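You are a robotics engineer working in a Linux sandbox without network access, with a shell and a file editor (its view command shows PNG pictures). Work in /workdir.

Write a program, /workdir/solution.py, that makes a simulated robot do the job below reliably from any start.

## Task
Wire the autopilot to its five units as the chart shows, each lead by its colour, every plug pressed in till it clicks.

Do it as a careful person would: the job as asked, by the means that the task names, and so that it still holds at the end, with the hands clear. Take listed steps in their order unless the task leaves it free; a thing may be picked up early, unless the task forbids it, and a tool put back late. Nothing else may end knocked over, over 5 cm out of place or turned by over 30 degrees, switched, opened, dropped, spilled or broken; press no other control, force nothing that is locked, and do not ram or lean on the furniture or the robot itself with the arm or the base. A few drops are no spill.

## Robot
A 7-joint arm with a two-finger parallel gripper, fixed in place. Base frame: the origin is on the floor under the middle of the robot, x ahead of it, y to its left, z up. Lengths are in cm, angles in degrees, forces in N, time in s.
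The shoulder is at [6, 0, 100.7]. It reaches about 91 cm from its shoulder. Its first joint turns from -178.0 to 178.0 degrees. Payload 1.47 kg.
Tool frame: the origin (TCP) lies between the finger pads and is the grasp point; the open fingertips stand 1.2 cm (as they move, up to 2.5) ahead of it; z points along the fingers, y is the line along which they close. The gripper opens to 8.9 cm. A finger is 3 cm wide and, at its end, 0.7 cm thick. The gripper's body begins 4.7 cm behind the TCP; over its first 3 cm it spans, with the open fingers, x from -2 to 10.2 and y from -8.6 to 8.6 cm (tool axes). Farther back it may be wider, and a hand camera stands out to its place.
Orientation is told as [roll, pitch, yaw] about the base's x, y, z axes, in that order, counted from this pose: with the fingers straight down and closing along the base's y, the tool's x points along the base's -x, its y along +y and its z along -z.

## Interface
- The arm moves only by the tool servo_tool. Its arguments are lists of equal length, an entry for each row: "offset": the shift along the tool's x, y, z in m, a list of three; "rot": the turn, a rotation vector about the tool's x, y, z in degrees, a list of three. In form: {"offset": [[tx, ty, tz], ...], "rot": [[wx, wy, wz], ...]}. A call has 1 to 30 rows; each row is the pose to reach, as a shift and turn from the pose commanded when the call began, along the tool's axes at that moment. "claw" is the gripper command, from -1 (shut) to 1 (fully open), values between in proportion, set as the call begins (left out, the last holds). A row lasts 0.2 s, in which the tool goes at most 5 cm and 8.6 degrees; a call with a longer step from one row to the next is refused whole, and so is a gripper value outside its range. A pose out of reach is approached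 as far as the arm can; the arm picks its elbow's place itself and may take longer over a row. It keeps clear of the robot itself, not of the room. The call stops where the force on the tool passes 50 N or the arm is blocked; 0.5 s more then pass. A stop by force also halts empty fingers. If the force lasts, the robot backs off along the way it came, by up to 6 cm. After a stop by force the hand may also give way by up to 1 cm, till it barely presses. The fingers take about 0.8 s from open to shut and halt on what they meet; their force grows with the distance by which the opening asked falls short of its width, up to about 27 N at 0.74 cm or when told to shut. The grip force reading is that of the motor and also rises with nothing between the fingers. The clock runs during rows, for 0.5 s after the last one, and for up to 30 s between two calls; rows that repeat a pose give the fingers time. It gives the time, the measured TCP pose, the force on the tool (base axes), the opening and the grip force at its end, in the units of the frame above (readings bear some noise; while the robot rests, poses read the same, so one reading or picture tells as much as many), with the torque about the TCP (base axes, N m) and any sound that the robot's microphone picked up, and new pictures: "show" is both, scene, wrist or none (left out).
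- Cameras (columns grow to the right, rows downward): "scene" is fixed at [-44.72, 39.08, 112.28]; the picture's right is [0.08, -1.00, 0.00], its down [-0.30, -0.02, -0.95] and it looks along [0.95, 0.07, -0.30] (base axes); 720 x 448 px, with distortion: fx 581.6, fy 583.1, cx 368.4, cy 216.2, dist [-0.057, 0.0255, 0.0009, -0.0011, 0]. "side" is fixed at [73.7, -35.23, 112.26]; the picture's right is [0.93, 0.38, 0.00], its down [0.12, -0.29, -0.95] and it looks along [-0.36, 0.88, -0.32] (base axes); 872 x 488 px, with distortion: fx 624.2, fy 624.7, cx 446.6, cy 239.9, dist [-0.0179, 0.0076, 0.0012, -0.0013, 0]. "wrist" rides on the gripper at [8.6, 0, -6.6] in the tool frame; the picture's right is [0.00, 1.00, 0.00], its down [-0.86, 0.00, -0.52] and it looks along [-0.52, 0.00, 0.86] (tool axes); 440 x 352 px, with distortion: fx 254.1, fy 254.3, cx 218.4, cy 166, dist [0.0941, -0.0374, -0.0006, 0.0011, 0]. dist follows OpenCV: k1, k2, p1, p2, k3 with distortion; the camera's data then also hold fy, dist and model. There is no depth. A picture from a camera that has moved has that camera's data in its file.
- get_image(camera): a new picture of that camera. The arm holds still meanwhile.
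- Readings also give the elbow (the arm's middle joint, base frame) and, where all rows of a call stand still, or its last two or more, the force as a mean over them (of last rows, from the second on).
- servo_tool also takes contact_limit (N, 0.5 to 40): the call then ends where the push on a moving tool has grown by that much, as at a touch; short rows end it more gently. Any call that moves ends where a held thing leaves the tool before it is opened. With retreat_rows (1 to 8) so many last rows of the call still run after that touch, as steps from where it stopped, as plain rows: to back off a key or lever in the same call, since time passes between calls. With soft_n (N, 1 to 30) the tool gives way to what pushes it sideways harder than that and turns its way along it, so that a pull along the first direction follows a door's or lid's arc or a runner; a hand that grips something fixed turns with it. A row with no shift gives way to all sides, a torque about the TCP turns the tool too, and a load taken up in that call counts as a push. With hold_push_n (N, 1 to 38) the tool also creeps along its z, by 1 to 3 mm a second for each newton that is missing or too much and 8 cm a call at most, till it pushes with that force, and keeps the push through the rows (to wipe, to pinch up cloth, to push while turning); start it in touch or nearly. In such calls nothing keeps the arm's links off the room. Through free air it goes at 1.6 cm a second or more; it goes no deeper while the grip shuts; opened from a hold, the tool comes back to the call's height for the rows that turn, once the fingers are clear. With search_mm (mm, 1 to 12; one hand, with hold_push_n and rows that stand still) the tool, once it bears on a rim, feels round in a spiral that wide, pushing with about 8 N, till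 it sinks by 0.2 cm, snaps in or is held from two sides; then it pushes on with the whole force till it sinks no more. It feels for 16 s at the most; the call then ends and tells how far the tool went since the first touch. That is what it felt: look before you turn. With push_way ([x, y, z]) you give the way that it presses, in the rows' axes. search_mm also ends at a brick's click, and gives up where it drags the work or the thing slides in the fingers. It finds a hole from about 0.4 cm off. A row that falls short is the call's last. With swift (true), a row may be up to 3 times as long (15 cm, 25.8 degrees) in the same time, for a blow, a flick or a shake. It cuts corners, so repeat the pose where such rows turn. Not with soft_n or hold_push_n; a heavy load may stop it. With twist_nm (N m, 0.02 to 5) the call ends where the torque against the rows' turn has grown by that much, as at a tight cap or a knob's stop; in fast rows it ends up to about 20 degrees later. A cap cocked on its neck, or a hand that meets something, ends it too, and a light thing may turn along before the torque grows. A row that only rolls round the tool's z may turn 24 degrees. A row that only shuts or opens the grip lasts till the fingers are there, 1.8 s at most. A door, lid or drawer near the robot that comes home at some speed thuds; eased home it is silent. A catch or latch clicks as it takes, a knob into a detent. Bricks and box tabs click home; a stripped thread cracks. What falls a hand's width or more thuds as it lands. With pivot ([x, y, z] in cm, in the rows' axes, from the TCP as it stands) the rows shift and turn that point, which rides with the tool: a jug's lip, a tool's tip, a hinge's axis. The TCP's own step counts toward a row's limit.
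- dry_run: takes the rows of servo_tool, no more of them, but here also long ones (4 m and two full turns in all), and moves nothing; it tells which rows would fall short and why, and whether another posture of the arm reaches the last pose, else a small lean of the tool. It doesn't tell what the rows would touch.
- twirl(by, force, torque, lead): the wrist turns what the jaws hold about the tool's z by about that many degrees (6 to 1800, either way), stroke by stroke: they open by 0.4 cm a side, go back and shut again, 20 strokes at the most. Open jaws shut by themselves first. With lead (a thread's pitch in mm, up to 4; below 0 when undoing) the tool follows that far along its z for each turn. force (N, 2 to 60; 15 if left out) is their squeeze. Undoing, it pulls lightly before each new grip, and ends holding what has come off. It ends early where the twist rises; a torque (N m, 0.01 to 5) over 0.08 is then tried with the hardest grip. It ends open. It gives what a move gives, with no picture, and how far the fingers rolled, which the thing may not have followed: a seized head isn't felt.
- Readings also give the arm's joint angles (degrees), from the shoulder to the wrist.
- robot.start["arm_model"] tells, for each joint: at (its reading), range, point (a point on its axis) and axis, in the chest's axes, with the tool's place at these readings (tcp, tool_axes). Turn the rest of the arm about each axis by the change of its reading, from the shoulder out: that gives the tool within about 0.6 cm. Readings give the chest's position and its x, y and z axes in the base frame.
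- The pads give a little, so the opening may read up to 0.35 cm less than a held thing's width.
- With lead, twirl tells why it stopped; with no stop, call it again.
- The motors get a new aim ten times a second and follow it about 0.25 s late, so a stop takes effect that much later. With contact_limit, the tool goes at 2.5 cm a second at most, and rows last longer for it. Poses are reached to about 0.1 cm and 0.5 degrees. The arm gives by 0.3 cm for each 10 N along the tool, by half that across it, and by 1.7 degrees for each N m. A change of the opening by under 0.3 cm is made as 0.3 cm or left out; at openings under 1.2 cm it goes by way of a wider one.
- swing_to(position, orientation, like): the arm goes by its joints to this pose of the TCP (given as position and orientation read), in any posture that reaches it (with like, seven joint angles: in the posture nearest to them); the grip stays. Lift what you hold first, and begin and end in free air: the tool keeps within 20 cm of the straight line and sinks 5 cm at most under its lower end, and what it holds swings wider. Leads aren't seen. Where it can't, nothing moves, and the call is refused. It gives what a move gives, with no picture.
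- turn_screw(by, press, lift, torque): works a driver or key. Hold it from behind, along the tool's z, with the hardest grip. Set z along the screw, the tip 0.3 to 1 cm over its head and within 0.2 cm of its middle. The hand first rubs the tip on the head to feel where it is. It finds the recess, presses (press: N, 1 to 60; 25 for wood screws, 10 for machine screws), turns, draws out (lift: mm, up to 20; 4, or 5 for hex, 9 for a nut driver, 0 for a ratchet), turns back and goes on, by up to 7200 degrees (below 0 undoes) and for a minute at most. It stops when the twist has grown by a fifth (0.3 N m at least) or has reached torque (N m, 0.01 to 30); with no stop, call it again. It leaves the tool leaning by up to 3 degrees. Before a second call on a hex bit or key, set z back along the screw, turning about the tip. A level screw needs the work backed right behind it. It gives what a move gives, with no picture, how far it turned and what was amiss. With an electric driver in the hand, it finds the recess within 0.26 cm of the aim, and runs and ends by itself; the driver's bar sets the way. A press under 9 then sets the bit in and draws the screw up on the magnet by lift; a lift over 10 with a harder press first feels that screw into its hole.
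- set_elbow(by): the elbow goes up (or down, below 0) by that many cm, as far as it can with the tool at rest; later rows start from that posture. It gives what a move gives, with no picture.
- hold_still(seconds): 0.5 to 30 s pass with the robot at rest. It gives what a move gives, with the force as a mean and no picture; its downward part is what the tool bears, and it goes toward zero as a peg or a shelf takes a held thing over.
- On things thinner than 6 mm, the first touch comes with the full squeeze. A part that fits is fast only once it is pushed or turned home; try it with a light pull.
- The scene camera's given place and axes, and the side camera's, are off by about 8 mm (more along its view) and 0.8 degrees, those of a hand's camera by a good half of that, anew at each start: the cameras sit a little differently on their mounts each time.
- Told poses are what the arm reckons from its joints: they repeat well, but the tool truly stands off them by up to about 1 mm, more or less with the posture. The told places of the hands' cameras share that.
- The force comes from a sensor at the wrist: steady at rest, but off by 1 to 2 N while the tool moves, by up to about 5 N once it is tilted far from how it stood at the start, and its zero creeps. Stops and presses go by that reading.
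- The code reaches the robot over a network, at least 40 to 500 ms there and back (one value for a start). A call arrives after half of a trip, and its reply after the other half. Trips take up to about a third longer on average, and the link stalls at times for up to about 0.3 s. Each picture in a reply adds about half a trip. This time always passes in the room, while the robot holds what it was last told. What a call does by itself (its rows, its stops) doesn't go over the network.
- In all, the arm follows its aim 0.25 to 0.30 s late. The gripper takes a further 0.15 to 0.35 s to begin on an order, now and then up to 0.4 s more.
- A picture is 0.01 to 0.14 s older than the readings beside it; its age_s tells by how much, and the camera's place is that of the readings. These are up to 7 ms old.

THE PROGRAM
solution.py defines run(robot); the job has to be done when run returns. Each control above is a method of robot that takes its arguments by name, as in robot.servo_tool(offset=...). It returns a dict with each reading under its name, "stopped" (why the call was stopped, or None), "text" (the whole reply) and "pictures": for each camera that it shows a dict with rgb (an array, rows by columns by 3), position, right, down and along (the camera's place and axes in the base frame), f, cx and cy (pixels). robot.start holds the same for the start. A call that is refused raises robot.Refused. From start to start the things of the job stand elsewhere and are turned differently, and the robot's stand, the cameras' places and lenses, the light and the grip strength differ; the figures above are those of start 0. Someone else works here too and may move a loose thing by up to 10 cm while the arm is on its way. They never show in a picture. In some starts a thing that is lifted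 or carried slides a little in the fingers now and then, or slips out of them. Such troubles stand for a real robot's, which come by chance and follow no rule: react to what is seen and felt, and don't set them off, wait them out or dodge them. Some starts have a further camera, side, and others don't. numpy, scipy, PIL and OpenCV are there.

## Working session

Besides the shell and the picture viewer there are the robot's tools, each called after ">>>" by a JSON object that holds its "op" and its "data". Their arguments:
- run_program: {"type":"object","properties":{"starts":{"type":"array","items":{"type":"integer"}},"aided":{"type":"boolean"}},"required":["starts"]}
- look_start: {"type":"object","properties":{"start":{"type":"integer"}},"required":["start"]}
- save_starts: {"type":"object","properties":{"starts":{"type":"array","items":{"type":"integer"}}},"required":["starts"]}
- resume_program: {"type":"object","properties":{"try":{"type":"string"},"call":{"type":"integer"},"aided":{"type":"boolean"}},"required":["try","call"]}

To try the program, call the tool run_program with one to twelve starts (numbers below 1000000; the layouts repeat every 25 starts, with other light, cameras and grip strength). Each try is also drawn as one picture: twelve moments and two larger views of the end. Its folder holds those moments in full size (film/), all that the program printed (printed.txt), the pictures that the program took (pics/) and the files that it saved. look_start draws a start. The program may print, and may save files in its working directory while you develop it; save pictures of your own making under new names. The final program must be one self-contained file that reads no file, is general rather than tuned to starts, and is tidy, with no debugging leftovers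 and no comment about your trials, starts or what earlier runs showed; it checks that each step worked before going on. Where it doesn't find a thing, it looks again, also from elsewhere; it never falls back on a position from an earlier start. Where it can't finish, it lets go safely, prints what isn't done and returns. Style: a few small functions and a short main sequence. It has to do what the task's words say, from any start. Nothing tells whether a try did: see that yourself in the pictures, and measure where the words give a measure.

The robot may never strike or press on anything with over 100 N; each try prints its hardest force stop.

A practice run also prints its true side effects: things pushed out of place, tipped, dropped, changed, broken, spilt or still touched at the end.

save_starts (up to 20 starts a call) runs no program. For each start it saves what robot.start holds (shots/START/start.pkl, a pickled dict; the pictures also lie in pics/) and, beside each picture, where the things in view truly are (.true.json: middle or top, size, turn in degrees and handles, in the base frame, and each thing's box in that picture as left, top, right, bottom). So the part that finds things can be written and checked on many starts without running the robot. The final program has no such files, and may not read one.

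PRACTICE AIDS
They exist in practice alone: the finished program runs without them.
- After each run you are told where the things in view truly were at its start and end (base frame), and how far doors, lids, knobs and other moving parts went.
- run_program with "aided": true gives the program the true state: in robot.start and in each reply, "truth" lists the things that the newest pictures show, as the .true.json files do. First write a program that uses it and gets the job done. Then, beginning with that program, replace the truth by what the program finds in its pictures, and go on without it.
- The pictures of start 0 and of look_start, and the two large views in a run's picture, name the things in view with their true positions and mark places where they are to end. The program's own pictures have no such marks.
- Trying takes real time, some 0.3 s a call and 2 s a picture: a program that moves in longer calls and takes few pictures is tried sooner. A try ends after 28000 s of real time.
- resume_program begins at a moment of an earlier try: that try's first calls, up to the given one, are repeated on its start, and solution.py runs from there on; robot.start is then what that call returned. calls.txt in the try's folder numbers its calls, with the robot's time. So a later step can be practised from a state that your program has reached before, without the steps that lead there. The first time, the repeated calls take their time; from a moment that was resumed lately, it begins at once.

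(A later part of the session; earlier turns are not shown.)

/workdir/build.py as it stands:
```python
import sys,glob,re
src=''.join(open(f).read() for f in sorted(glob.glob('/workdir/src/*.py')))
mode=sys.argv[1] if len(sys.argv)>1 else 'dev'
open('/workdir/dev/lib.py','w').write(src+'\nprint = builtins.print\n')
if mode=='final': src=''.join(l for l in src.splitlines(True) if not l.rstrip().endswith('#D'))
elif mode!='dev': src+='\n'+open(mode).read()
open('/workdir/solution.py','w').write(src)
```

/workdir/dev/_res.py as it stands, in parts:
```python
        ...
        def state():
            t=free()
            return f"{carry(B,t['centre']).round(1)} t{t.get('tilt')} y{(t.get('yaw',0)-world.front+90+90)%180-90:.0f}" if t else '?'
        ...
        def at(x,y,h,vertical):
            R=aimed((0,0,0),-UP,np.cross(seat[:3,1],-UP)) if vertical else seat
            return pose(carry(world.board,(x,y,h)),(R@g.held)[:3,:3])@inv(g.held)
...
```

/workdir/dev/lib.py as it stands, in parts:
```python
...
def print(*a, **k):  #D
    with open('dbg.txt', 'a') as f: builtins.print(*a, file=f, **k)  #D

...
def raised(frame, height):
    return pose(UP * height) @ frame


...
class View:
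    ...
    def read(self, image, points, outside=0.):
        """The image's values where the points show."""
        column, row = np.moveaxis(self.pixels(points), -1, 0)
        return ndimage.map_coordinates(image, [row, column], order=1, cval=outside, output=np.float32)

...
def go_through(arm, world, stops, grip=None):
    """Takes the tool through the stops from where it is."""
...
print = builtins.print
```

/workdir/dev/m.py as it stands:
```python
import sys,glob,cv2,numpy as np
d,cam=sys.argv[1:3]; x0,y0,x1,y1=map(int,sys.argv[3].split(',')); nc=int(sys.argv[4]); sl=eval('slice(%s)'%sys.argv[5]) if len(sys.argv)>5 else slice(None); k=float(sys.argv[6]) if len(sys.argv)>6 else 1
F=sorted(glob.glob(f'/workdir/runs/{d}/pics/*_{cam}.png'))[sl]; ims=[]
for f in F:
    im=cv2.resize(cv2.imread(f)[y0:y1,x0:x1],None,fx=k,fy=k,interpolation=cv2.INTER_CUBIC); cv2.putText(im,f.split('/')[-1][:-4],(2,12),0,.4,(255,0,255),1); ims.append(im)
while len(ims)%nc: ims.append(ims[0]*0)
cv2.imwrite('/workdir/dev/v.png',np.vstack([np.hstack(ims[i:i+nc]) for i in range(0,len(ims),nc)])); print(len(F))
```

```bash
cd /workdir && grep -v refused runs/027_start203/dbg.txt | cut -c1-220; grep -c refused runs/027_start203/dbg.txt; python3 dev/mk.py 018_start203 18 "$(sed 's/LINK/blue/; s/ISB/True/; s/SIDES/(1,)/' dev/b3.txt)"
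```

```text
c0 g7 a27A b-1 w1.7 at[-26  11] dip-0 roll0 side 1.0
   ready 0.95 [-0.   -0.01 -0.12] true[-0.02  0.08  0.11] tilt 90 vs 90
   grip 1.71 [-0.04  0.02  0.  ] true[-0.02 -0.    0.06] tilt 90 vs 90
(1, -2) e 0.46 dy 6.3 [ -4.4  11.1 -22.5] [ -2.    9.4 -22.9] [ -2.    9.4 -22.9] [ -2.    9.4 -22.9]
     [5.7 1.6 5.1] t28 y-44 | [6.  3.2 4.3] t72 y62 | [5.8 3.8 4.2] t90 y4
(1, -5) e 0.46 dy 6.3 [  0.1  11.1 -23.3] [  0.9   7.  -23.9] [  1.    6.6 -23.9] [  1.    6.6 -23.9]
     [ 8.5 -4.5  2.8] t26 y-37 | [9.4 0.4 2. ] t69 y83 | [9.1 1.3 1.6] t90 y37
(0, -2) e 1.0 dy 3 [  1.6   4.3 -19.6] [  1.5   4.2 -19.6] [  1.5   4.2 -19.6] [  1.5   4.2 -19.6]
     [ 9.1 -0.4  2.8] t12 y-52 | [9.1 1.3 1.9] t72 y87 | [9.  1.9 1.6] t90 y22
(1, 1) e 0.46 dy 6.3 [  1.5   5.7 -24.4] [  1.3   5.2 -24.4] [  1.3   5.2 -24.4] [  1.3   5.2 -24.4]
     [8.3 0.2 2.7] t34 y-33 | [9.  1.1 1.9] t73 y86 | [8.8 1.6 1.6] t90 y21
0
call 62 77.8 s get_image
```

>>> {"op": "resume_program", "data": {"try": "018_start203", "call": 62, "aided": true}}

```text
start 203: the program ran to its end; ended at 194 s after 99 calls; force stops 0; side effects: ap blue lead a is still touched; picture: runs/028_start203/film.png
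truly, at the start (base frame, cm): red lead middle [5.0, 53.4, 73.3]; red plug middle [10.0, 45.9, 73.6], turned -132.0 degrees; red plug middle [12.9, 49.2, 73.6], turned -132.0 degrees; blue lead middle [15.1, 55.9, 73.3]; blue plug middle [19.5, 48.0, 73.6], turned -137.0 degrees; blue plug middle [22.6, 51.0, 73.6], turned -138.0 degrees; yellow lead middle [17.2, 63.0, 73.3]; yellow plug middle [23.9, 56.8, 73.6], turned -120.0 degrees; yellow plug middle [25.8, 60.0, 73.6], turned -121.0 degrees; green lead middle [66.0, 15.6, 73.3]; green plug middle [57.4, 19.0, 73.6], turned 55.0 degrees; green plug middle [60.0, 22.6, 73.6], turned 55.0 degrees; white lead middle [61.5, 10.1, 73.3]; white plug middle [52.3, 11.0, 73.6], turned 71.0 degrees; white plug middle [53.7, 15.2, 73.6], turned 71.0 degrees; wiring chart middle [54.4, 47.0, 87.5], turned -46.0 degrees
truly, at the end (base frame, cm): red lead middle [5.0, 53.4, 73.3]; red plug middle [10.0, 45.9, 73.6], turned -132.0 degrees; red plug middle [12.9, 49.2, 73.6], turned -132.0 degrees; blue lead middle [33.1, 42.4, 92.5]; blue plug middle [28.2, 39.6, 99.1], turned 135.0 degrees; blue plug middle [34.0, 42.5, 77.7], turned -127.0 degrees; yellow lead middle [17.2, 63.0, 73.3]; yellow plug middle [23.9, 56.8, 73.6], turned -120.0 degrees; yellow plug middle [25.8, 60.0, 73.6], turned -121.0 degrees; green lead middle [66.0, 15.6, 73.3]; green plug middle [57.4, 19.0, 73.6], turned 55.0 degrees; green plug middle [60.0, 22.6, 73.6], turned 55.0 degrees; white lead middle [61.5, 10.1, 73.3]; white plug middle [52.3, 11.0, 73.6], turned 71.0 degrees; white plug middle [53.7, 15.2, 73.6], turned 71.0 degrees; wiring chart middle [54.4, 47.0, 87.5], turned -46.0 degrees
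```

```bash
cd /workdir && grep -v refused runs/028_start203/dbg.txt | cut -c1-220; grep -c refused runs/028_start203/dbg.txt
```

```text
c0 g5 a60B b-1 w1.7 at[-22   1] dip0 roll-0 side 1.0
   ready 0.97 [ 0.   -0.08 -0.04] true[-0.02  0.08  0.07] tilt 90 vs 90
   grip 1.67 [ 0.04  0.02 -0.01] true[-0.02  0.01 -0.01] tilt 90 vs 90
(1, -2) e 0.87 dy 4.0 [ -1.    8.1 -20.3] [  2.    4.6 -20.6] [  2.2   4.3 -20.6] [  2.2   4.3 -20.6]
     [-8.5 -2.1  2.6] t16 y83 | [-8.4 -0.8  2.2] t59 y75 | [-8.5 -0.4  1.6] t90 y15
(1, -5) e 0.87 dy 4.0 [  2.4   8.2 -20.3] [  2.4   4.6 -20.6] [  2.4   4.4 -20.6] [  2.4   4.4 -20.6]
     [-8.4 -6.   2.6] t17 y76 | [-8.5 -4.5  2. ] t64 y53 | [-8.3 -4.   1.6] t90 y2
(0, -2) e 1.0 dy 3 [  2.6   3.2 -18.9] [  2.5   2.7 -19. ] [  2.5   2.7 -19. ] [  2.5   2.7 -19. ]
     [-8.2 -2.4  2.6] t8 y70 | [-8.  -0.8  2.1] t61 y58 | [-8.  -0.5  1.6] t90 y8
(1, 1) e 0.87 dy 4.0 [  2.4   4.5 -20.7] [  2.4   4.2 -20.7] [  2.4   4.2 -20.7] [  2.4   4.2 -20.7]
     [-8.4  0.1  2.6] t18 y79 | [-8.3  1.3  2.2] t58 y74 | [-8.3  1.3  1.6] t90 y17
0
```

```bash
cd /workdir && python3 - <<'E'
s=open('dev/b3.txt').read()
head=s[:s.index('sx,sy=')]
open('dev/b4.txt','w').write(head+'''for (x0,y0),mids in (((2,-2),[(0,4,17)]),((0,-2),[(-2,4,17)]),((3,-3),[(2,4,17)]),((-2,-1),[(6,-3,17),(5,5,11)]),((-2,-2),[(5,0,15)]),((-3,-2),[(3,3,15)])):
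  with suppress(Trouble):
    e=-(at(0,0,0,1)@g.held)[2,2]; L=28.8-5.4*e; dy=3.5+3*np.sqrt(1-e*e)
    x=(x0-2)*side; y=y0-dy
    go_through(arm,world,[at(x,y,L+3,1)],g); robot.hold_still(seconds=4)
    go_through(arm,world,[at(x,y,L-1,1)],g); a=state()
    go_through(arm,world,[at(m[0]*side,m[1],m[2],0) for m in mids],g); b=state()
    go_through(arm,world,[raised(seat,1.5),seat],g)
    print((x0,y0),mids,a,'|',b,'|',state()); robot.get_image(camera='side')
    go_through(arm,world,[raised(seat,10),at(x,y+4,L+4,1)],g)
''')
E
python3 dev/mk.py 018_start203 18 "$(sed 's/LINK/yellow/; s/ISB/False/; s/SIDES/(1,-1)/' dev/b4.txt)"
```

```text
call 62 77.8 s get_image
```

>>> {"op": "resume_program", "data": {"try": "018_start203", "call": 62, "aided": true}}

```text
start 203: the program ran to its end; ended at 235 s after 120 calls; force stops 0; side effects: ap yellow lead a is still touched; picture: runs/029_start203/film.png
truly, at the start (base frame, cm): red lead middle [5.0, 53.4, 73.3]; red plug middle [10.0, 45.9, 73.6], turned -132.0 degrees; red plug middle [12.9, 49.2, 73.6], turned -132.0 degrees; blue lead middle [15.1, 55.9, 73.3]; blue plug middle [19.5, 48.0, 73.6], turned -137.0 degrees; blue plug middle [22.6, 51.0, 73.6], turned -138.0 degrees; yellow lead middle [17.2, 63.0, 73.3]; yellow plug middle [23.9, 56.8, 73.6], turned -120.0 degrees; yellow plug middle [25.8, 60.0, 73.6], turned -121.0 degrees; green lead middle [66.0, 15.6, 73.3]; green plug middle [57.4, 19.0, 73.6], turned 55.0 degrees; green plug middle [60.0, 22.6, 73.6], turned 55.0 degrees; white lead middle [61.5, 10.1, 73.3]; white plug middle [52.3, 11.0, 73.6], turned 71.0 degrees; white plug middle [53.7, 15.2, 73.6], turned 71.0 degrees; wiring chart middle [54.4, 47.0,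 87.5], turned -46.0 degrees
truly, at the end (base frame, cm): red lead middle [5.0, 53.4, 73.3]; red plug middle [10.0, 45.9, 73.6], turned -132.0 degrees; red plug middle [12.9, 49.2, 73.6], turned -132.0 degrees; blue lead middle [15.1, 55.9, 73.3]; blue plug middle [19.5, 48.0, 73.6], turned -137.0 degrees; blue plug middle [22.6, 51.0, 73.6], turned -138.0 degrees; yellow lead middle [32.8, 35.5, 94.6]; yellow plug middle [28.9, 31.6, 103.5], turned 135.0 degrees; yellow plug middle [34.0, 34.2, 79.6], turned -76.0 degrees; green lead middle [66.0, 15.6, 73.3]; green plug middle [57.4, 19.0, 73.6], turned 55.0 degrees; green plug middle [60.0, 22.6, 73.6], turned 55.0 degrees; white lead middle [61.5, 10.1, 73.3]; white plug middle [52.3, 11.0, 73.6], turned 71.0 degrees; white plug middle [53.7, 15.2, 73.6], turned 71.0 degrees; wiring chart middle [54.4, 47.0, 87.5], turned -46.0 degrees
```

```bash
cd /workdir && grep -v refused runs/029_start203/dbg.txt | cut -c1-220; grep -c refused runs/029_start203/dbg.txt; ls runs/029_start203/pics/*png | xargs -n1 basename | tr '\n' ' '; python3 dev/m.py 029_start203 side 250,100,700,420 3
```

```text
c0 g7 a27A b-1 w1.7 at[-26  11] dip-0 roll0 side 1.0
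   ready 0.95 [-0.   -0.04 -0.13] true[-0.02  0.11  0.13] tilt 90 vs 90
   grip 1.71 [ 0.04  0.01 -0.01] true[-0.02 -0.03  0.16] tilt 90 vs 90
(2, -2) [(0, 4, 17)] [ 0.5 -0.5  5.2] t18 y-30 | [0.9 1.2 4.8] t54 y-79 | [1.1 2.  4. ] t90 y34
(0, -2) [(-2, 4, 17)] [-0.9 -1.8  5.2] t21 y-34 | [-0.6 -0.3  4.7] t58 y-79 | [-0.3  0.6  4.1] t90 y-36
(3, -3) [(2, 4, 17)] [ 1.7 -2.8  5.2] t23 y-29 | [ 2.1 -1.3  4.6] t62 y-85 | [ 2.2 -0.6  4. ] t90 y-19
(-2, -1) [(6, -3, 17), (5, 5, 11)] [-2.9 -1.3  5.2] t24 y-33 | [-1.2  0.2  4.1] t85 y45 | [-0.7  0.6  4.1] t90 y4
(-2, -2) [(5, 0, 15)] [-3.2 -2.   5.2] t23 y-30 | [-1.6 -1.3  4.4] t73 y-72 | [-1.4 -0.1  4.1] t90 y-24
(-3, -2) [(3, 3, 15)] [-4.2 -2.   5.1] t26 y-37 | [-3.3 -1.1  4.4] t70 y-75 | [-2.7 -0.1  4. ] t90 y-16
0
076_wrist.png 082_wrist.png 088_wrist.png 097_scene.png 103_scene.png 106_scene.png 107_side.png 118_scene.png 123_scene.png 126_scene.png 127_side.png 137_scene.png 141_scene.png 144_scene.png 145_side.png 155_scene.png 161_scene.png 164_scene.png 165_side.png 175_scene.png 180_scene.png 183_scene.png 184_side.png 194_scene.png 199_scene.png 201_scene.png 202_side.png 6
```

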